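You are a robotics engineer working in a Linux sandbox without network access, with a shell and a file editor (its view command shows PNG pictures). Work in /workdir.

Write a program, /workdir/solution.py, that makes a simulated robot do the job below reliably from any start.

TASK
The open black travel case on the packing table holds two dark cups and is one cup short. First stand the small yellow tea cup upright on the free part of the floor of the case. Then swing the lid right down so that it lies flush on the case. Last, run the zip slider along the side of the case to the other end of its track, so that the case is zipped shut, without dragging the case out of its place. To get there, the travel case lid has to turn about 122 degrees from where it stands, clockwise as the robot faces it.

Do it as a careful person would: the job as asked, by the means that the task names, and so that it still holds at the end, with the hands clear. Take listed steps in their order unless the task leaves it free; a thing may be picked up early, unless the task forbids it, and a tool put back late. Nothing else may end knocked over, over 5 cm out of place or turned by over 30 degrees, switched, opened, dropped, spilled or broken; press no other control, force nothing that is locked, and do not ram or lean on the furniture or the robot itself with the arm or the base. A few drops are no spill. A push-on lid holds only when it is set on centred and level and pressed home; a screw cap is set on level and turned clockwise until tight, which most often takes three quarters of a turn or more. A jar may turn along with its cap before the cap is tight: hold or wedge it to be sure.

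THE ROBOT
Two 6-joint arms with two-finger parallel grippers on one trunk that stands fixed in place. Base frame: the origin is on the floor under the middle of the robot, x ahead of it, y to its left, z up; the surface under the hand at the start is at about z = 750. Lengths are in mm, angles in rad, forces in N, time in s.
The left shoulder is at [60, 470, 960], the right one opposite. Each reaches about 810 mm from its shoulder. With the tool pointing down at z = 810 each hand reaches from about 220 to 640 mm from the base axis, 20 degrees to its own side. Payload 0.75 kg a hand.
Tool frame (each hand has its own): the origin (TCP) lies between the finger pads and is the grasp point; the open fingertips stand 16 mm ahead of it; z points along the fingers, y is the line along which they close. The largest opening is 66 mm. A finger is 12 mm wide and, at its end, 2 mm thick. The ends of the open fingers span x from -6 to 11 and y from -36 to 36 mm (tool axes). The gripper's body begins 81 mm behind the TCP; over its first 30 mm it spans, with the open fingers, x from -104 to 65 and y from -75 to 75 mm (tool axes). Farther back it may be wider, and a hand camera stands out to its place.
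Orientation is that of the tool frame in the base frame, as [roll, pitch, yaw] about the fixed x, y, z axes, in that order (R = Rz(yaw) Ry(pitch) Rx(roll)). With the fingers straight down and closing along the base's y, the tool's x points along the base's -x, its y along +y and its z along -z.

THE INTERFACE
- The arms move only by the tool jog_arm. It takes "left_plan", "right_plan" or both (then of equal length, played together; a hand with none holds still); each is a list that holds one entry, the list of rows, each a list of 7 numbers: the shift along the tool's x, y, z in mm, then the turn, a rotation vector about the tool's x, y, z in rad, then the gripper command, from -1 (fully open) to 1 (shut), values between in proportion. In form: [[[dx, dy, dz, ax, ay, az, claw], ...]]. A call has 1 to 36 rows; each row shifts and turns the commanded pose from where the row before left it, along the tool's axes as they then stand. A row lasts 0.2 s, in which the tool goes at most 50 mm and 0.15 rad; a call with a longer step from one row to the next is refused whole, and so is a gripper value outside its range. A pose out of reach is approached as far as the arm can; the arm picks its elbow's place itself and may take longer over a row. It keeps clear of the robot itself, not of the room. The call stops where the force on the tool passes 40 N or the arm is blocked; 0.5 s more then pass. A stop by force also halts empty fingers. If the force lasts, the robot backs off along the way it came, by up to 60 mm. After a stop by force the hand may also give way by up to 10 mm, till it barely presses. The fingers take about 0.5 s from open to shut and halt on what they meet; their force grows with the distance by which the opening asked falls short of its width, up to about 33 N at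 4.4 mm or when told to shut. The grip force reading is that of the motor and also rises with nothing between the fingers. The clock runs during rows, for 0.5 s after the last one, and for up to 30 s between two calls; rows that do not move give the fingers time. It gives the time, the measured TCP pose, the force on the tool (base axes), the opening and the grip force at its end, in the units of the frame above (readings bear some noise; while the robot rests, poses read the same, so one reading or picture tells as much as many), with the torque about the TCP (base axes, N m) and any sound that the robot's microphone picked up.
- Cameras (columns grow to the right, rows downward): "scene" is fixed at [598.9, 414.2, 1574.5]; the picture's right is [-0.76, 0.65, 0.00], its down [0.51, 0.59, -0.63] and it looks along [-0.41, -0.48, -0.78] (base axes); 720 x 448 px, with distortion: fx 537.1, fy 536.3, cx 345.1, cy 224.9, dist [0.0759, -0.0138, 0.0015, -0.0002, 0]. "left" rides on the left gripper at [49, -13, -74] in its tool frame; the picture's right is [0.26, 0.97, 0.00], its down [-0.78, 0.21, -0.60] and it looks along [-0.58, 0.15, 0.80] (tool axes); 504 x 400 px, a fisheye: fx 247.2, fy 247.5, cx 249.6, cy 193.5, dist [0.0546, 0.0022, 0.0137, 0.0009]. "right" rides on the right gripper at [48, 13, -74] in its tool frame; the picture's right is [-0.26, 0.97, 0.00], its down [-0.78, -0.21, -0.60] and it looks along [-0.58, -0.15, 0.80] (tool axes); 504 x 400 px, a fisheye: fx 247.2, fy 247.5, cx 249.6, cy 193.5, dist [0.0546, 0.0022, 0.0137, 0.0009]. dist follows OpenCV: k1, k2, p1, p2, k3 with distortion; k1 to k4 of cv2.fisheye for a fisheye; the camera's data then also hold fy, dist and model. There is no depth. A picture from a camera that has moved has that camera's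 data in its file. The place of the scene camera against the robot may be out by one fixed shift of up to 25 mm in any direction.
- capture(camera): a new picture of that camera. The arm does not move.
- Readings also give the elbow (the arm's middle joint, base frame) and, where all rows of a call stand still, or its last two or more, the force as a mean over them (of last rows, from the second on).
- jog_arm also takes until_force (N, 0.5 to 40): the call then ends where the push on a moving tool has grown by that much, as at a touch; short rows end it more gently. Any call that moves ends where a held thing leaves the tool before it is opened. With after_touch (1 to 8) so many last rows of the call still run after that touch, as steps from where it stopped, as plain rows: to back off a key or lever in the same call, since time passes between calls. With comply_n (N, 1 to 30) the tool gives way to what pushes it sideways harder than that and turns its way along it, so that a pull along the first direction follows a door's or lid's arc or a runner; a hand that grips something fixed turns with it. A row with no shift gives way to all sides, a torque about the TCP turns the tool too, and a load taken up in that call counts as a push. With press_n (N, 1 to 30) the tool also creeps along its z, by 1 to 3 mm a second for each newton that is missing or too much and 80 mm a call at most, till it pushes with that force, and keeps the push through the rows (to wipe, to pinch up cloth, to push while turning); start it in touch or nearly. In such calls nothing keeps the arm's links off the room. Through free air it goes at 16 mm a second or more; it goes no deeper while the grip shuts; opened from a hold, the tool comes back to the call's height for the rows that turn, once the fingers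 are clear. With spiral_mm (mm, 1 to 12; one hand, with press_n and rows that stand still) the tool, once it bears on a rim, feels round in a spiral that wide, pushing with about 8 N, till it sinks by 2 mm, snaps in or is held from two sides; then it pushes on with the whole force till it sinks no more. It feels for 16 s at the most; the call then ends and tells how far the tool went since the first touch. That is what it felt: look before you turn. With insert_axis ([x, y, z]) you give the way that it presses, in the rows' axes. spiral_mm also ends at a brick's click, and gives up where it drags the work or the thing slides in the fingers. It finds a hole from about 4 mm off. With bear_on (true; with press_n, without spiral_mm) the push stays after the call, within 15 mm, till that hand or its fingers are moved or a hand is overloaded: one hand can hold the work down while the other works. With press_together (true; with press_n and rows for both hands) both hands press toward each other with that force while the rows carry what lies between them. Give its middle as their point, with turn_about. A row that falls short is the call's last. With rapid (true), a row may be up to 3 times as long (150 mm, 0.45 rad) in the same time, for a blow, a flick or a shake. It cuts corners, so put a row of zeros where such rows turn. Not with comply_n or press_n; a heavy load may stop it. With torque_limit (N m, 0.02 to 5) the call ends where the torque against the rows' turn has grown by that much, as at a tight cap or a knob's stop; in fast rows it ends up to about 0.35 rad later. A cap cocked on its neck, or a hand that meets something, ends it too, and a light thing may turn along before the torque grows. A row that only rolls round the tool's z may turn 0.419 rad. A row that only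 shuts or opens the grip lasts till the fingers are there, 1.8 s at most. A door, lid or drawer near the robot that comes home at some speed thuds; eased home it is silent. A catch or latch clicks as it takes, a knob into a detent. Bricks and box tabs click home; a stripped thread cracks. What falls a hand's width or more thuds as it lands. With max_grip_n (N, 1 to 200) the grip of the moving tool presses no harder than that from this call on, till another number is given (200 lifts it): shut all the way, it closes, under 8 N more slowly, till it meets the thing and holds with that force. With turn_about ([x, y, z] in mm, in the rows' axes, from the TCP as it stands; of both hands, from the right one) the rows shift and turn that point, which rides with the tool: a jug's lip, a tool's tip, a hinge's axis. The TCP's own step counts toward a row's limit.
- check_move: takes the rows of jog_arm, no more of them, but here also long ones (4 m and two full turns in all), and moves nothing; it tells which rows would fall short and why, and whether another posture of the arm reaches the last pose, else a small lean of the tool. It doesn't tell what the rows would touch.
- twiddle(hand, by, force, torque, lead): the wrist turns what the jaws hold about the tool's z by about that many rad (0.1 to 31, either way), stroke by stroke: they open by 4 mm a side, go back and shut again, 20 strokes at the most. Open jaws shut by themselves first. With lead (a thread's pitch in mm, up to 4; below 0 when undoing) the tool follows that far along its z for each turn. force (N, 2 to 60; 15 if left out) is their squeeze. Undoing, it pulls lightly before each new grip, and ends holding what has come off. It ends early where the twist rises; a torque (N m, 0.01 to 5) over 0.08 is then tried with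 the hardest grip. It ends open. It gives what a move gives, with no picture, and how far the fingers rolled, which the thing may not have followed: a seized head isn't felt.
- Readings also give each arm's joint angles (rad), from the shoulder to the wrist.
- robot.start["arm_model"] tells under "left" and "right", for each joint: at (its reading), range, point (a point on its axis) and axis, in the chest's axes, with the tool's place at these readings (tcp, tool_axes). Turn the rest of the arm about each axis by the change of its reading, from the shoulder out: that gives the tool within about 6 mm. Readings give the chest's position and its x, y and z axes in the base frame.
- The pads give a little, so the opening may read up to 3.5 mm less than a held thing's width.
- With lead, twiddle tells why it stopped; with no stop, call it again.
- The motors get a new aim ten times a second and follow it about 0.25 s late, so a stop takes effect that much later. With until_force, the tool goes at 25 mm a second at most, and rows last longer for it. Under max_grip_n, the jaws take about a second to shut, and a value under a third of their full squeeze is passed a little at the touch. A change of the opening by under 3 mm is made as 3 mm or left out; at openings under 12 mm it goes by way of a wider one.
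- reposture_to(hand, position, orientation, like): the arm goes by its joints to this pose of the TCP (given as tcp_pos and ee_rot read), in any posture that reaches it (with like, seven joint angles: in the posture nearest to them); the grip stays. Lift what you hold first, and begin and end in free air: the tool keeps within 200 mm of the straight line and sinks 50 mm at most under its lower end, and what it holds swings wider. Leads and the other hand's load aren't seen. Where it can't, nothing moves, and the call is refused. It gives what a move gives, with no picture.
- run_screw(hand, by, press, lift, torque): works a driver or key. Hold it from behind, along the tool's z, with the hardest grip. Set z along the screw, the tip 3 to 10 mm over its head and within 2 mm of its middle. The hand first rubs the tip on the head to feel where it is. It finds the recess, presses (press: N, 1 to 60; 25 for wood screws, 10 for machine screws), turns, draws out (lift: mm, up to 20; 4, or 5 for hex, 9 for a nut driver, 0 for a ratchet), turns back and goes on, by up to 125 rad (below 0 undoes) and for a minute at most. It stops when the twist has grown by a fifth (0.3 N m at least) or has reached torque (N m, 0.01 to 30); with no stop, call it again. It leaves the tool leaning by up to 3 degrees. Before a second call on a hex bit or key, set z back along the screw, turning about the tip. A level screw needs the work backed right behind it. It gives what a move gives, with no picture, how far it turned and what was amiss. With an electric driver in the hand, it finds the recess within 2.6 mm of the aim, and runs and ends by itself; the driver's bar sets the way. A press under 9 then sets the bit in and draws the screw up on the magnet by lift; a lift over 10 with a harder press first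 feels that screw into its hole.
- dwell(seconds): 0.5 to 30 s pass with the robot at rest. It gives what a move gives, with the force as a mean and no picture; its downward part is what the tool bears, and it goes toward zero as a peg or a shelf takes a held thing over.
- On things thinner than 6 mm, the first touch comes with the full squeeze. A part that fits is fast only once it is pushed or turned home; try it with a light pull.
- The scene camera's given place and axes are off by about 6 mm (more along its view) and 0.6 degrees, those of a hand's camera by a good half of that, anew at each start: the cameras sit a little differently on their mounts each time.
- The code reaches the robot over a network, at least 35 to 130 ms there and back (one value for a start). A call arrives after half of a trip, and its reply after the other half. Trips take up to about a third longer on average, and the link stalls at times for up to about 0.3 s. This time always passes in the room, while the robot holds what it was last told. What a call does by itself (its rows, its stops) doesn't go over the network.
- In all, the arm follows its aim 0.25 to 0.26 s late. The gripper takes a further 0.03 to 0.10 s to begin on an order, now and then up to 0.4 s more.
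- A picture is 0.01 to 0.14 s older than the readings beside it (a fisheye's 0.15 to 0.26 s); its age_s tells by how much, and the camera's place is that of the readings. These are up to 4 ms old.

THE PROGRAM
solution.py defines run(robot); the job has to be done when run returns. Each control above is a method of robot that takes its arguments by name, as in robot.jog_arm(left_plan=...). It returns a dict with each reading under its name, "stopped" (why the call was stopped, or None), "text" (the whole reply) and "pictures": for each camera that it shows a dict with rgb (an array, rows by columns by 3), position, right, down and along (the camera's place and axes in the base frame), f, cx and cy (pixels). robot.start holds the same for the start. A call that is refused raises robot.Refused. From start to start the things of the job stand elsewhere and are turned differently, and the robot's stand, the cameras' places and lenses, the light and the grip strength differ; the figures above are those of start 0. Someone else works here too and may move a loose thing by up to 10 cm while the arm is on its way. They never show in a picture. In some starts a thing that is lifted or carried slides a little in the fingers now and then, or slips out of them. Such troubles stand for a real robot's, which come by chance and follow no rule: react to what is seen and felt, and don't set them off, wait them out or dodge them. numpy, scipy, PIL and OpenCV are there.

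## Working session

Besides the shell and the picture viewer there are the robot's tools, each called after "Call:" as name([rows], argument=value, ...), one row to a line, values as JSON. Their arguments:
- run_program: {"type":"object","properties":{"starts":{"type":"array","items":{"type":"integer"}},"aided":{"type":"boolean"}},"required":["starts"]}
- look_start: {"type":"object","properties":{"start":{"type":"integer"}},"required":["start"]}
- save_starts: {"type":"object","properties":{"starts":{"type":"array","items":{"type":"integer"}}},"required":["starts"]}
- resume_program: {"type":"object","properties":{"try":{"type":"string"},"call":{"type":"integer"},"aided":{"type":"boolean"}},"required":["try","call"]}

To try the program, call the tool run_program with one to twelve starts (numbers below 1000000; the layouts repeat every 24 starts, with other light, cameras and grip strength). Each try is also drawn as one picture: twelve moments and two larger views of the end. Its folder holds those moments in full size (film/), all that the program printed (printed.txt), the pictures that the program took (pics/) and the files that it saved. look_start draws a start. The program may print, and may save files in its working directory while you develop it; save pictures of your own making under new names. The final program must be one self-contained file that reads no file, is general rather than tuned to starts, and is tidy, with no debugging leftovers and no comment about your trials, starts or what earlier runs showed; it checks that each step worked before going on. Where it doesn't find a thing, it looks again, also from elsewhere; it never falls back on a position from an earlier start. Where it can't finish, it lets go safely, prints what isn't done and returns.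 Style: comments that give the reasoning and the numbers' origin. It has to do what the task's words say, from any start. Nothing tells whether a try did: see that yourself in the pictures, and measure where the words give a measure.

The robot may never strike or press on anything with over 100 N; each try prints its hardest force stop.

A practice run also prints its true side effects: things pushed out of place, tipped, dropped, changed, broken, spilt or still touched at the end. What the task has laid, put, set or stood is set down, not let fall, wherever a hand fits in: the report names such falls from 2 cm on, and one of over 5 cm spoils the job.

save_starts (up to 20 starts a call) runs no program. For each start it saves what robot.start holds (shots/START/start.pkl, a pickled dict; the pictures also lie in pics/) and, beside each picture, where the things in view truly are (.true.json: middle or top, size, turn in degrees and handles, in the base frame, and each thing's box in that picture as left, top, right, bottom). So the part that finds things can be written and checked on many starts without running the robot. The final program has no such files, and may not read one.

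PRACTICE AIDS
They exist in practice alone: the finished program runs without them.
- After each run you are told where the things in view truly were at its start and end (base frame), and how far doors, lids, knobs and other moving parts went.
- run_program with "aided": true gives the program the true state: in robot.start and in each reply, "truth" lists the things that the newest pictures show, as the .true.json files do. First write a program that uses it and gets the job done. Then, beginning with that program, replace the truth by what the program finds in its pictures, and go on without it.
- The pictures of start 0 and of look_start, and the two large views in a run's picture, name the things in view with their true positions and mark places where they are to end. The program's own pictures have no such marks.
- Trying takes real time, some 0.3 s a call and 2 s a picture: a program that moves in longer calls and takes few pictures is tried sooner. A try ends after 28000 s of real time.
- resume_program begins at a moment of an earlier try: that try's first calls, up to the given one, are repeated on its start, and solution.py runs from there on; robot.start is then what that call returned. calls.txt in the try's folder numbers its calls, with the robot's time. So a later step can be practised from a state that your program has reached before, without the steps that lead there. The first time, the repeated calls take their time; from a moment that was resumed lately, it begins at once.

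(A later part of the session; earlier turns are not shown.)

Call:
run_program(starts=[100,101,102,103,104,105,106,107,108,109,110,111], aided=true)

```text
start 100: the program ran to its end; ended at 127 s after 107 calls; force stops 0; side effects: none; picture: runs/028_start100/film.png
truly, at the start (base frame, mm): tea cup middle [376.0, -228.0, 767.0], turned 153.0 degrees; travel case top [450.0, 50.0, 755.0], turned 1.0 degrees; travel case lid middle [449.0, 245.0, 868.0], turned to 125.0 degrees (shut 0.0, open 125.0); zip slider middle [351.0, 5.0, 798.0], slid to 95.0 (shut 0.0, open 95.0); tea cup middle [418.0, 90.0, 771.0], turned 1.0 degrees; tea cup middle [482.0, 85.0, 771.0], turned 1.0 degrees; travel case middle [450.0, 50.0, 773.0], turned 0.0 degrees; dial middle [580.0, 300.0, 798.0], turned to 0.0 degrees (shut 0.0, open 355.0); tea timer middle [580.0, 300.0, 767.0], turned -90.0 degrees
truly, at the end (base frame, mm): travel case lid middle [449.0, 54.0, 836.0], turned to 3.8 degrees (shut 0.0, open 125.0); zip slider middle [352.0, 104.0, 798.0], slid to 0.0 (shut 0.0, open 95.0); tasting bowl middle [590.0, -340.0, 773.0], turned -90.0 degrees; tea scale tare button middle [564.0, 415.0, 769.0], slid to -0.0 (shut 0.0, open 2.0); dial middle [580.0, 300.0, 798.0], turned to 0.0 degrees (shut 0.0, open 355.0); small gift box lid middle [610.0, -520.0, 837.0], turned -88.0 degrees; pressed tea button middle [580.0, -205.0, 761.0], turned -90.0 degrees; tea dish middle [580.0, -190.0, 759.0], turned -90.0 degrees; pressed tea button middle [580.0, -175.0, 761.0], turned -90.0 degrees; tea timer middle [580.0, 300.0, 767.0], turned -90.0 degrees
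truly, parts that move: travel case lid turns from 0 (shut) to 125 (open) degrees: 125 at the start, 2.7 to 125 on the way, 3.8 at the end; zip slider slides from 0 (shut) to 95 (open) mm: 95 at the start, -0 to 95 on the way, 0 at the end; dial turns from 0 (shut) to 355 (open) degrees: 0 at the start, 0 to 0 on the way, 0 at the end; tea scale tare button slides from 0 (shut) to 2 (open) mm: -0 at the start, -0 to -0 on the way, -0 at the end
Done: readying the left hand
Done: readying the right hand
Done: standing the cup in the case
Done: closing the lid
Done: running the zip

start 101: the program ran to its end; ended at 128 s after 106 calls; force stops 0; side effects: none; picture: runs/028_start101/film.png
truly, at the start (base frame, mm): tea cup middle [393.0, -232.0, 767.0], turned 26.0 degrees; travel case top [400.0, 50.0, 755.0], turned 1.0 degrees; travel case lid middle [399.0, 245.0, 868.0], turned to 125.0 degrees (shut 0.0, open 125.0); zip slider middle [301.0, 5.0, 798.0], slid to 95.0 (shut 0.0, open 95.0); tea cup middle [368.0, 90.0, 771.0], turned 1.0 degrees; travel case middle [400.0, 50.0, 773.0], turned 0.0 degrees; tea cup middle [432.0, 85.0, 771.0], turned 1.0 degrees; dial middle [530.0, 300.0, 798.0], turned to 0.0 degrees (shut 0.0, open 355.0); tea timer middle [530.0, 300.0, 767.0], turned -90.0 degrees; pressed tea button middle [530.0, -175.0, 761.0], turned -90.0 degrees; tea dish middle [530.0, -190.0, 759.0], turned -90.0 degrees; pressed tea button middle [530.0, -205.0, 761.0], turned -90.0 degrees
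truly, at the end (base frame, mm): travel case lid middle [400.0, 49.0, 835.0], turned to 3.6 degrees (shut 0.0, open 125.0); zip slider middle [304.0, 102.0, 798.0], slid to -0.0 (shut 0.0, open 95.0); tasting bowl middle [540.0, -340.0, 773.0], turned -90.0 degrees; small gift box lid middle [560.0, -520.0, 837.0], turned -88.0 degrees; dial middle [530.0, 300.0, 798.0], turned to 0.0 degrees (shut 0.0, open 355.0); tea scale tare button middle [514.0, 415.0, 769.0], slid to -0.0 (shut 0.0, open 2.0); pressed tea button middle [530.0, -205.0, 761.0], turned -90.0 degrees; tea dish middle [530.0, -190.0, 759.0], turned -90.0 degrees; pressed tea button middle [530.0, -175.0, 761.0], turned -90.0 degrees; tea timer middle [530.0, 300.0, 767.0], turned -90.0 degrees; small gift box middle [560.0, -520.0, 798.0], turned -88.0 degrees; tea scale middle [600.0, 470.0, 759.0], turned -90.0 degrees
truly, parts that move: travel case lid turns from 0 (shut) to 125 (open) degrees: 125 at the start, 2.6 to 125 on the way, 3.6 at the end; zip slider slides from 0 (shut) to 95 (open) mm: 95 at the start, 0 to 95 on the way, -0 at the end; dial turns from 0 (shut) to 355 (open) degrees: 0 at the start, 0 to 0 on the way, 0 at the end; tea scale tare button slides from 0 (shut) to 2 (open) mm: -0 at the start, -0 to -0 on the way, -0 at the end
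Done: readying the left hand
Done: readying the right hand
Done: standing the cup in the case
Done: closing the lid
Done: running the zip

start 102: the program ran to its end; ended at 134 s after 107 calls; force stops 0; side effects: none; picture: runs/028_start102/film.png
truly, at the start (base frame, mm): tea cup middle [305.0, -135.0, 767.0], turned 172.0 degrees; travel case top [450.0, 50.0, 755.0], turned 1.0 degrees; travel case lid middle [449.0, 245.0, 868.0], turned to 125.0 degrees (shut 0.0, open 125.0); zip slider middle [351.0, 5.0, 798.0], slid to 95.0 (shut 0.0, open 95.0); tea cup middle [418.0, 90.0, 771.0], turned 1.0 degrees; travel case middle [450.0, 50.0, 773.0], turned 0.0 degrees; tea cup middle [482.0, 85.0, 771.0], turned 1.0 degrees
truly, at the end (base frame, mm): travel case lid middle [451.0, 52.0, 835.0], turned to 3.7 degrees (shut 0.0, open 125.0); zip slider middle [354.0, 103.0, 798.0], slid to -0.0 (shut 0.0, open 95.0); tasting bowl middle [590.0, -340.0, 773.0], turned -90.0 degrees; tea scale tare button middle [564.0, 415.0, 769.0], slid to -0.0 (shut 0.0, open 2.0); small gift box lid middle [610.0, -520.0, 837.0], turned -88.0 degrees; dial middle [580.0, 300.0, 798.0], turned to 0.0 degrees (shut 0.0, open 355.0); pressed tea button middle [580.0, -205.0, 761.0], turned -90.0 degrees; tea dish middle [580.0, -190.0, 759.0], turned -90.0 degrees; pressed tea button middle [580.0, -175.0, 761.0], turned -90.0 degrees; tea timer middle [580.0, 300.0, 767.0], turned -90.0 degrees
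truly, parts that move: travel case lid turns from 0 (shut) to 125 (open) degrees: 125 at the start, 2.7 to 125 on the way, 3.7 at the end; zip slider slides from 0 (shut) to 95 (open) mm: 95 at the start, -0 to 95 on the way, -0 at the end; tea scale tare button slides from 0 (shut) to 2 (open) mm: -0 at the start, -0 to -0 on the way, -0 at the end; dial turns from 0 (shut) to 355 (open) degrees: 0 at the start, 0 to 0 on the way, 0 at the end
Done: readying the left hand
Done: readying the right hand
Done: standing the cup in the case
Done: closing the lid
Done: running the zip

start 103: the program ran to its end; ended at 141 s after 129 calls; force stops 0; side effects: none; picture: runs/028_start103/film.png
truly, at the start (base frame, mm): tea cup middle [290.0, -176.0, 767.0], turned -75.0 degrees; travel case top [400.0, 100.0, 755.0], turned 1.0 degrees; travel case lid middle [399.0, 295.0, 868.0], turned to 125.0 degrees (shut 0.0, open 125.0); zip slider middle [301.0, 55.0, 798.0], slid to 95.0 (shut 0.0, open 95.0); tea cup middle [368.0, 140.0, 771.0], turned 1.0 degrees; tea cup middle [432.0, 135.0, 771.0], turned 1.0 degrees; dial middle [530.0, 350.0, 798.0], turned to 0.0 degrees (shut 0.0, open 355.0); travel case middle [400.0, 100.0, 773.0], turned 0.0 degrees; tea timer middle [530.0, 350.0, 767.0], turned -90.0 degrees; pressed tea button middle [530.0, -125.0, 761.0], turned -90.0 degrees; pressed tea button middle [530.0, -155.0, 761.0], turned -90.0 degrees; tea dish middle [530.0, -140.0, 759.0], turned -90.0 degrees; tea scale tare button middle [514.0, 465.0, 769.0], slid to -0.0 (shut 0.0, open 2.0)
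truly, at the end (base frame, mm): travel case lid middle [400.0, 99.0, 835.0], turned to 3.7 degrees (shut 0.0, open 125.0); zip slider middle [305.0, 152.0, 798.0], slid to 0.0 (shut 0.0, open 95.0); small gift box lid middle [560.0, -470.0, 837.0], turned -88.0 degrees; tasting bowl middle [540.0, -290.0, 773.0], turned -90.0 degrees; dial middle [530.0, 350.0, 798.0], turned to 0.0 degrees (shut 0.0, open 355.0); tea scale tare button middle [514.0, 465.0, 769.0], slid to -0.0 (shut 0.0, open 2.0); tea timer middle [530.0, 350.0, 767.0], turned -90.0 degrees; small gift box middle [560.0, -470.0, 798.0], turned -88.0 degrees; pressed tea button middle [530.0, -155.0, 761.0], turned -90.0 degrees; tea dish middle [530.0, -140.0, 759.0], turned -90.0 degrees; pressed tea button middle [530.0, -125.0, 761.0], turned -90.0 degrees; tea cup middle [435.0, 132.0, 771.0], turned -2.0 degrees
truly, parts that move: travel case lid turns from 0 (shut) to 125 (open) degrees: 125 at the start, 2.6 to 125 on the way, 3.7 at the end; zip slider slides from 0 (shut) to 95 (open) mm: 95 at the start, -0 to 95 on the way, 0 at the end; dial turns from 0 (shut) to 355 (open) degrees: 0 at the start, 0 to 0 on the way, 0 at the end; tea scale tare button slides from 0 (shut) to 2 (open) mm: -0 at the start, -0 to -0 on the way, -0 at the end
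Done: readying the left hand
Done: readying the right hand
Done: standing the cup in the case
Done: closing the lid
Done: running the zip

start 104: the program ran to its end; ended at 134 s after 115 calls; force stops 0; side effects: none; picture: runs/028_start104/film.png
truly, at the start (base frame, mm): tea cup middle [386.0, -138.0, 767.0], turned 89.0 degrees; travel case top [400.0, 50.0, 755.0], turned 1.0 degrees; travel case lid middle [399.0, 245.0, 868.0], turned to 125.0 degrees (shut 0.0, open 125.0); zip slider middle [301.0, 5.0, 798.0], slid to 95.0 (shut 0.0, open 95.0); tea cup middle [368.0, 90.0, 771.0], turned 1.0 degrees; tea cup middle [432.0, 85.0, 771.0], turned 1.0 degrees; travel case middle [400.0, 50.0, 773.0], turned 0.0 degrees; dial middle [530.0, 300.0, 798.0], turned to 0.0 degrees (shut 0.0, open 355.0); tea timer middle [530.0, 300.0, 767.0], turned -90.0 degrees; pressed tea button middle [530.0, -175.0, 761.0], turned -90.0 degrees; tea dish middle [530.0, -190.0, 759.0], turned -90.0 degrees; pressed tea button middle [530.0, -205.0, 761.0], turned -90.0 degrees
truly, at the end (base frame, mm): travel case lid middle [400.0, 48.0, 835.0], turned to 3.6 degrees (shut 0.0, open 125.0); zip slider middle [304.0, 101.0, 798.0], slid to -0.0 (shut 0.0, open 95.0); tasting bowl middle [540.0, -340.0, 773.0], turned -90.0 degrees; small gift box lid middle [560.0, -520.0, 837.0], turned -88.0 degrees; pressed tea button middle [530.0, -205.0, 761.0], turned -90.0 degrees; tea scale tare button middle [514.0, 415.0, 769.0], slid to -0.0 (shut 0.0, open 2.0); dial middle [530.0, 300.0, 798.0], turned to 0.0 degrees (shut 0.0, open 355.0); tea dish middle [530.0, -190.0, 759.0], turned -90.0 degrees; pressed tea button middle [530.0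, -175.0, 761.0], turned -90.0 degrees; tea timer middle [530.0, 300.0, 767.0], turned -90.0 degrees; small gift box middle [560.0, -520.0, 798.0], turned -88.0 degrees; tea scale middle [600.0, 470.0, 759.0], turned -90.0 degrees
truly, parts that move: travel case lid turns from 0 (shut) to 125 (open) degrees: 125 at the start, 2.7 to 125 on the way, 3.6 at the end; zip slider slides from 0 (shut) to 95 (open) mm: 95 at the start, -0 to 95 on the way, -0 at the end; dial turns from 0 (shut) to 355 (open) degrees: 0 at the start, 0 to 0 on the way, 0 at the end; tea scale tare button slides from 0 (shut) to 2 (open) mm: -0 at the start, -0 to -0 on the way, -0 at the end
Done: readying the left hand
Done: readying the right hand
Done: standing the cup in the case
Done: closing the lid
Done: running the zip

start 105: the program ran to its end; ended at 124 s after 106 calls; force stops 0; side effects: none; picture: runs/028_start105/film.png
truly, at the start (base frame, mm): tea cup middle [405.0, -251.0, 767.0], turned -109.0 degrees; travel case top [400.0, 50.0, 755.0], turned 1.0 degrees; travel case lid middle [399.0, 245.0, 868.0], turned to 125.0 degrees (shut 0.0, open 125.0); zip slider middle [301.0, 5.0, 798.0], slid to 95.0 (shut 0.0, open 95.0); tea cup middle [368.0, 90.0, 771.0], turned 1.0 degrees; travel case middle [400.0, 50.0, 773.0], turned 0.0 degrees; tea cup middle [432.0, 85.0, 771.0], turned 1.0 degrees; pressed tea button middle [530.0, -175.0, 761.0], turned -90.0 degrees; tea dish middle [530.0, -190.0, 759.0], turned -90.0 degrees; pressed tea button middle [530.0, -205.0, 761.0], turned -90.0 degrees; dial middle [530.0, 300.0, 798.0], turned to 0.0 degrees (shut 0.0, open 355.0)
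truly, at the end (base frame, mm): travel case lid middle [399.0, 52.0, 836.0], turned to 3.8 degrees (shut 0.0, open 125.0); zip slider middle [301.0, 102.0, 798.0], slid to -0.0 (shut 0.0, open 95.0); tasting bowl middle [540.0, -340.0, 773.0], turned -90.0 degrees; small gift box lid middle [560.0, -520.0, 837.0], turned -88.0 degrees; pressed tea button middle [530.0, -205.0, 761.0], turned -90.0 degrees; dial middle [530.0, 300.0, 798.0], turned to 0.0 degrees (shut 0.0, open 355.0); tea scale tare button middle [514.0, 415.0, 769.0], slid to -0.0 (shut 0.0, open 2.0); tea dish middle [530.0, -190.0, 759.0], turned -90.0 degrees; pressed tea button middle [530.0, -175.0, 761.0], turned -90.0 degrees; tea timer middle [530.0, 300.0, 767.0], turned -90.0 degrees; small gift box middle [560.0, -520.0, 798.0], turned -88.0 degrees
truly, parts that move: travel case lid turns from 0 (shut) to 125 (open) degrees: 125 at the start, 2.7 to 125 on the way, 3.8 at the end; zip slider slides from 0 (shut) to 95 (open) mm: 95 at the start, -0 to 95 on the way, -0 at the end; dial turns from 0 (shut) to 355 (open) degrees: 0 at the start, 0 to 0 on the way, 0 at the end; tea scale tare button slides from 0 (shut) to 2 (open) mm: -0 at the start, -0 to -0 on the way, -0 at the end
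Done: readying the left hand
Done: readying the right hand
Done: standing the cup in the case
Done: closing the lid
Done: running the zip

start 106: the program ran to its end; ended at 125 s after 110 calls; force stops 0; side effects: none; picture: runs/028_start106/film.png
truly, at the start (base frame, mm): tea cup middle [357.0, -178.0, 767.0], turned 157.0 degrees; travel case top [350.0, 50.0, 755.0], turned 1.0 degrees; travel case lid middle [349.0, 245.0, 868.0], turned to 125.0 degrees (shut 0.0, open 125.0); zip slider middle [251.0, 5.0, 798.0], slid to 95.0 (shut 0.0, open 95.0); travel case middle [350.0, 50.0, 773.0], turned 0.0 degrees; tea cup middle [318.0, 90.0, 771.0], turned 1.0 degrees; tea cup middle [382.0, 85.0, 771.0], turned 1.0 degrees; dial middle [480.0, 300.0, 798.0], turned to 0.0 degrees (shut 0.0, open 355.0); pressed tea button middle [480.0, -175.0, 761.0], turned -90.0 degrees; tea timer middle [480.0, 300.0, 767.0], turned -90.0 degrees; tea dish middle [480.0, -190.0, 759.0], turned -90.0 degrees; pressed tea button middle [480.0, -205.0, 761.0], turned -90.0 degrees
truly, at the end (base frame, mm): travel case lid middle [348.0, 52.0, 835.0], turned to 3.7 degrees (shut 0.0, open 125.0); zip slider middle [252.0, 105.0, 798.0], slid to -0.0 (shut 0.0, open 95.0); tasting bowl middle [490.0, -340.0, 773.0], turned -90.0 degrees; small gift box lid middle [510.0, -520.0, 837.0], turned -88.0 degrees; dial middle [480.0, 300.0, 798.0], turned to 0.0 degrees (shut 0.0, open 355.0); pressed tea button middle [480.0, -205.0, 761.0], turned -90.0 degrees; tea scale tare button middle [464.0, 415.0, 769.0], slid to -0.0 (shut 0.0, open 2.0); tea dish middle [480.0, -190.0, 759.0], turned -90.0 degrees; pressed tea button middle [480.0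, -175.0, 761.0], turned -90.0 degrees; tea timer middle [480.0, 300.0, 767.0], turned -90.0 degrees; small gift box middle [510.0, -520.0, 798.0], turned -88.0 degrees; tea scale middle [550.0, 470.0, 759.0], turned -90.0 degrees; teaspoon middle [495.0, 590.0, 757.0], turned 0.0 degrees
truly, parts that move: travel case lid turns from 0 (shut) to 125 (open) degrees: 125 at the start, 2.6 to 125 on the way, 3.7 at the end; zip slider slides from 0 (shut) to 95 (open) mm: 95 at the start, -0 to 95 on the way, -0 at the end; dial turns from 0 (shut) to 355 (open) degrees: 0 at the start, 0 to 0 on the way, 0 at the end; tea scale tare button slides from 0 (shut) to 2 (open) mm: -0 at the start, -0 to -0 on the way, -0 at the end
Done: readying the left hand
Done: readying the right hand
Done: standing the cup in the case
Done: closing the lid
Done: running the zip

start 107: the program ran to its end; ended at 141 s after 120 calls; force stops 0; side effects: none; picture: runs/028_start107/film.png
truly, at the start (base frame, mm): tea cup middle [255.0, -44.0, 767.0], turned -179.0 degrees; travel case top [400.0, 100.0, 755.0], turned 1.0 degrees; travel case lid middle [399.0, 295.0, 868.0], turned to 125.0 degrees (shut 0.0, open 125.0); zip slider middle [301.0, 55.0, 798.0], slid to 95.0 (shut 0.0, open 95.0); dial middle [530.0, 350.0, 798.0], turned to 0.0 degrees (shut 0.0, open 355.0); tea cup middle [368.0, 140.0, 771.0], turned 1.0 degrees; tea cup middle [432.0, 135.0, 771.0], turned 1.0 degrees; tea timer middle [530.0, 350.0, 767.0], turned -90.0 degrees; travel case middle [400.0, 100.0, 773.0], turned 0.0 degrees; tea scale tare button middle [514.0, 465.0, 769.0], slid to -0.0 (shut 0.0, open 2.0); pressed tea button middle [530.0, -125.0, 761.0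], turned -90.0 degrees; tea dish middle [530.0, -140.0, 759.0], turned -90.0 degrees; pressed tea button middle [530.0, -155.0, 761.0], turned -90.0 degrees; cork stopper middle [710.0, 234.0, 816.0], turned -90.0 degrees
truly, at the end (base frame, mm): travel case lid middle [398.0, 101.0, 835.0], turned to 3.5 degrees (shut 0.0, open 125.0); zip slider middle [302.0, 153.0, 798.0], slid to -0.0 (shut 0.0, open 95.0); small gift box lid middle [560.0, -470.0, 837.0], turned -88.0 degrees; tasting bowl middle [540.0, -290.0, 773.0], turned -90.0 degrees; dial middle [530.0, 350.0, 798.0], turned to 0.0 degrees (shut 0.0, open 355.0); tea scale tare button middle [514.0, 465.0, 769.0], slid to -0.0 (shut 0.0, open 2.0); tea timer middle [530.0, 350.0, 767.0], turned -90.0 degrees; small gift box middle [560.0, -470.0, 798.0], turned -88.0 degrees; pressed tea button middle [530.0, -155.0, 761.0], turned -90.0 degrees; tea dish middle [530.0, -140.0, 759.0], turned -90.0 degrees; pressed tea button middle [530.0, -125.0, 761.0], turned -90.0 degrees
truly, parts that move: travel case lid turns from 0 (shut) to 125 (open) degrees: 125 at the start, 2.6 to 125 on the way, 3.5 at the end; zip slider slides from 0 (shut) to 95 (open) mm: 95 at the start, -0 to 95 on the way, -0 at the end; dial turns from 0 (shut) to 355 (open) degrees: 0 at the start, 0 to 0 on the way, 0 at the end; tea scale tare button slides from 0 (shut) to 2 (open) mm: -0 at the start, -0 to -0 on the way, -0 at the end
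Done: readying the left hand
Done: readying the right hand
Done: standing the cup in the case
Done: closing the lid
Done: running the zip

start 108: the program ran to its end; ended at 129 s after 106 calls; force stops 0; side effects: none; picture: runs/028_start108/film.png
truly, at the start (base frame, mm): tea cup middle [344.0, -301.0, 767.0], turned 141.0 degrees; travel case top [450.0, 50.0, 755.0], turned 1.0 degrees; travel case lid middle [449.0, 245.0, 868.0], turned to 125.0 degrees (shut 0.0, open 125.0); zip slider middle [351.0, 5.0, 798.0], slid to 95.0 (shut 0.0, open 95.0); tea cup middle [418.0, 90.0, 771.0], turned 1.0 degrees; travel case middle [450.0, 50.0, 773.0], turned 0.0 degrees; tea cup middle [482.0, 85.0, 771.0], turned 1.0 degrees
truly, at the end (base frame, mm): travel case lid middle [449.0, 53.0, 835.0], turned to 3.7 degrees (shut 0.0, open 125.0); zip slider middle [351.0, 103.0, 798.0], slid to 0.0 (shut 0.0, open 95.0); tasting bowl middle [590.0, -340.0, 773.0], turned -90.0 degrees; tea scale tare button middle [564.0, 415.0, 769.0], slid to -0.0 (shut 0.0, open 2.0); dial middle [580.0, 300.0, 798.0], turned to 0.0 degrees (shut 0.0, open 355.0); pressed tea button middle [580.0, -205.0, 761.0], turned -90.0 degrees; small gift box lid middle [610.0, -520.0, 837.0], turned -88.0 degrees; tea dish middle [580.0, -190.0, 759.0], turned -90.0 degrees; pressed tea button middle [580.0, -175.0, 761.0], turned -90.0 degrees; tea timer middle [580.0, 300.0, 767.0], turned -90.0 degrees
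truly, parts that move: travel case lid turns from 0 (shut) to 125 (open) degrees: 125 at the start, 2.7 to 125 on the way, 3.7 at the end; zip slider slides from 0 (shut) to 95 (open) mm: 95 at the start, -0 to 95 on the way, 0 at the end; tea scale tare button slides from 0 (shut) to 2 (open) mm: -0 at the start, -0 to -0 on the way, -0 at the end; dial turns from 0 (shut) to 355 (open) degrees: 0 at the start, 0 to 0 on the way, 0 at the end
Done: readying the left hand
Done: readying the right hand
Done: standing the cup in the case
Done: closing the lid
Done: running the zip

start 109: the program ran to its end; ended at 130 s after 108 calls; force stops 0; side effects: none; picture: runs/028_start109/film.png
truly, at the start (base frame, mm): tea cup middle [273.0, -246.0, 767.0], turned -175.0 degrees; travel case top [400.0, 100.0, 755.0], turned 1.0 degrees; travel case lid middle [399.0, 295.0, 868.0], turned to 125.0 degrees (shut 0.0, open 125.0); zip slider middle [301.0, 55.0, 798.0], slid to 95.0 (shut 0.0, open 95.0); tea cup middle [368.0, 140.0, 771.0], turned 1.0 degrees; travel case middle [400.0, 100.0, 773.0], turned 0.0 degrees; tea cup middle [432.0, 135.0, 771.0], turned 1.0 degrees; pressed tea button middle [530.0, -125.0, 761.0], turned -90.0 degrees; pressed tea button middle [530.0, -155.0, 761.0], turned -90.0 degrees; tea dish middle [530.0, -140.0, 759.0], turned -90.0 degrees; dial middle [530.0, 350.0, 798.0], turned to 0.0 degrees (shut 0.0, open 355.0)
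truly, at the end (base frame, mm): travel case lid middle [399.0, 107.0, 836.0], turned to 3.8 degrees (shut 0.0, open 125.0); zip slider middle [301.0, 154.0, 798.0], slid to -0.0 (shut 0.0, open 95.0); small gift box lid middle [560.0, -470.0, 837.0], turned -88.0 degrees; tasting bowl middle [540.0, -290.0, 773.0], turned -90.0 degrees; dial middle [530.0, 350.0, 798.0], turned to 0.0 degrees (shut 0.0, open 355.0); tea timer middle [530.0, 350.0, 767.0], turned -90.0 degrees; small gift box middle [560.0, -470.0, 798.0], turned -88.0 degrees; pressed tea button middle [530.0, -155.0, 761.0], turned -90.0 degrees; tea dish middle [530.0, -140.0, 759.0], turned -90.0 degrees; pressed tea button middle [530.0, -125.0, 761.0], turned -90.0 degrees; travel case middle [400.0, 105.0, 773.0], turned 1.0 degrees
truly, parts that move: travel case lid turns from 0 (shut) to 125 (open) degrees: 125 at the start, 2.6 to 125 on the way, 3.8 at the end; zip slider slides from 0 (shut) to 95 (open) mm: 95 at the start, -0 to 95 on the way, -0 at the end; dial turns from 0 (shut) to 355 (open) degrees: 0 at the start, 0 to 0 on the way, 0 at the end; tea scale tare button slides from 0 (shut) to 2 (open) mm: -0 at the start, -0 to -0 on the way, -0 at the end
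Done: readying the left hand
Done: readying the right hand
Done: standing the cup in the case
Done: closing the lid
Done: running the zip

start 110: the program ran to its end; ended at 125 s after 106 calls; force stops 0; side effects: none; picture: runs/028_start110/film.png
truly, at the start (base frame, mm): tea cup middle [349.0, -235.0, 767.0], turned 48.0 degrees; travel case top [450.0, 50.0, 755.0], turned 1.0 degrees; travel case lid middle [449.0, 245.0, 868.0], turned to 125.0 degrees (shut 0.0, open 125.0); zip slider middle [351.0, 5.0, 798.0], slid to 95.0 (shut 0.0, open 95.0); tea cup middle [418.0, 90.0, 771.0], turned 1.0 degrees; tea cup middle [482.0, 85.0, 771.0], turned 1.0 degrees; travel case middle [450.0, 50.0, 773.0], turned 0.0 degrees; dial middle [580.0, 300.0, 798.0], turned to 0.0 degrees (shut 0.0, open 355.0); tea timer middle [580.0, 300.0, 767.0], turned -90.0 degrees
truly, at the end (base frame, mm): travel case lid middle [450.0, 47.0, 835.0], turned to 3.6 degrees (shut 0.0, open 125.0); zip slider middle [355.0, 100.0, 798.0], slid to 0.0 (shut 0.0, open 95.0); tasting bowl middle [590.0, -340.0, 773.0], turned -90.0 degrees; tea scale tare button middle [564.0, 415.0, 769.0], slid to -0.0 (shut 0.0, open 2.0); dial middle [580.0, 300.0, 798.0], turned to 0.0 degrees (shut 0.0, open 355.0); small gift box lid middle [610.0, -520.0, 837.0], turned -88.0 degrees; pressed tea button middle [580.0, -205.0, 761.0], turned -90.0 degrees; tea dish middle [580.0, -190.0, 759.0], turned -90.0 degrees; pressed tea button middle [580.0, -175.0, 761.0], turned -90.0 degrees; tea timer middle [580.0, 300.0, 767.0], turned -90.0 degrees
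truly, parts that move: travel case lid turns from 0 (shut) to 125 (open) degrees: 125 at the start, 2.7 to 125 on the way, 3.6 at the end; zip slider slides from 0 (shut) to 95 (open) mm: 95 at the start, -0 to 95 on the way, 0 at the end; dial turns from 0 (shut) to 355 (open) degrees: 0 at the start, 0 to 0 on the way, 0 at the end; tea scale tare button slides from 0 (shut) to 2 (open) mm: -0 at the start, -0 to -0 on the way, -0 at the end
Done: readying the left hand
Done: readying the right hand
Done: standing the cup in the case
Done: closing the lid
Done: running the zip

start 111: the program ran to its end; ended at 126 s after 106 calls; force stops 0; side effects: none; picture: runs/028_start111/film.png
truly, at the start (base frame, mm): tea cup middle [378.0, -287.0, 767.0], turned 93.0 degrees; travel case top [400.0, 50.0, 755.0], turned 1.0 degrees; travel case lid middle [399.0, 245.0, 868.0], turned to 125.0 degrees (shut 0.0, open 125.0); zip slider middle [301.0, 5.0, 798.0], slid to 95.0 (shut 0.0, open 95.0); tea cup middle [368.0, 90.0, 771.0], turned 1.0 degrees; travel case middle [400.0, 50.0, 773.0], turned 0.0 degrees; tea cup middle [432.0, 85.0, 771.0], turned 1.0 degrees; pressed tea button middle [530.0, -175.0, 761.0], turned -90.0 degrees; pressed tea button middle [530.0, -205.0, 761.0], turned -90.0 degrees; tea dish middle [530.0, -190.0, 759.0], turned -90.0 degrees; dial middle [530.0, 300.0, 798.0], turned to 0.0 degrees (shut 0.0, open 355.0)
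truly, at the end (base frame, mm): travel case lid middle [399.0, 52.0, 835.0], turned to 3.7 degrees (shut 0.0, open 125.0); zip slider middle [303.0, 104.0, 798.0], slid to -0.0 (shut 0.0, open 95.0); tasting bowl middle [540.0, -340.0, 773.0], turned -90.0 degrees; small gift box lid middle [560.0, -520.0, 837.0], turned -88.0 degrees; dial middle [530.0, 300.0, 798.0], turned to 0.0 degrees (shut 0.0, open 355.0); tea scale tare button middle [514.0, 415.0, 769.0], slid to -0.0 (shut 0.0, open 2.0); pressed tea button middle [530.0, -205.0, 761.0], turned -90.0 degrees; tea dish middle [530.0, -190.0, 759.0], turned -90.0 degrees; pressed tea button middle [530.0, -175.0, 761.0], turned -90.0 degrees; tea timer middle [530.0, 300.0, 767.0], turned -90.0 degrees; small gift box middle [560.0, -520.0, 798.0], turned -88.0 degrees; tea scale middle [600.0, 470.0, 759.0], turned -90.0 degrees
truly, parts that move: travel case lid turns from 0 (shut) to 125 (open) degrees: 125 at the start, 2.7 to 125 on the way, 3.7 at the end; zip slider slides from 0 (shut) to 95 (open) mm: 95 at the start, -0 to 95 on the way, -0 at the end; dial turns from 0 (shut) to 355 (open) degrees: 0 at the start, 0 to 0 on the way, 0 at the end; tea scale tare button slides from 0 (shut) to 2 (open) mm: -0 at the start, -0 to -0 on the way, -0 at the end
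Done: readying the left hand
Done: readying the right hand
Done: standing the cup in the case
Done: closing the lid
Done: running the zip
```

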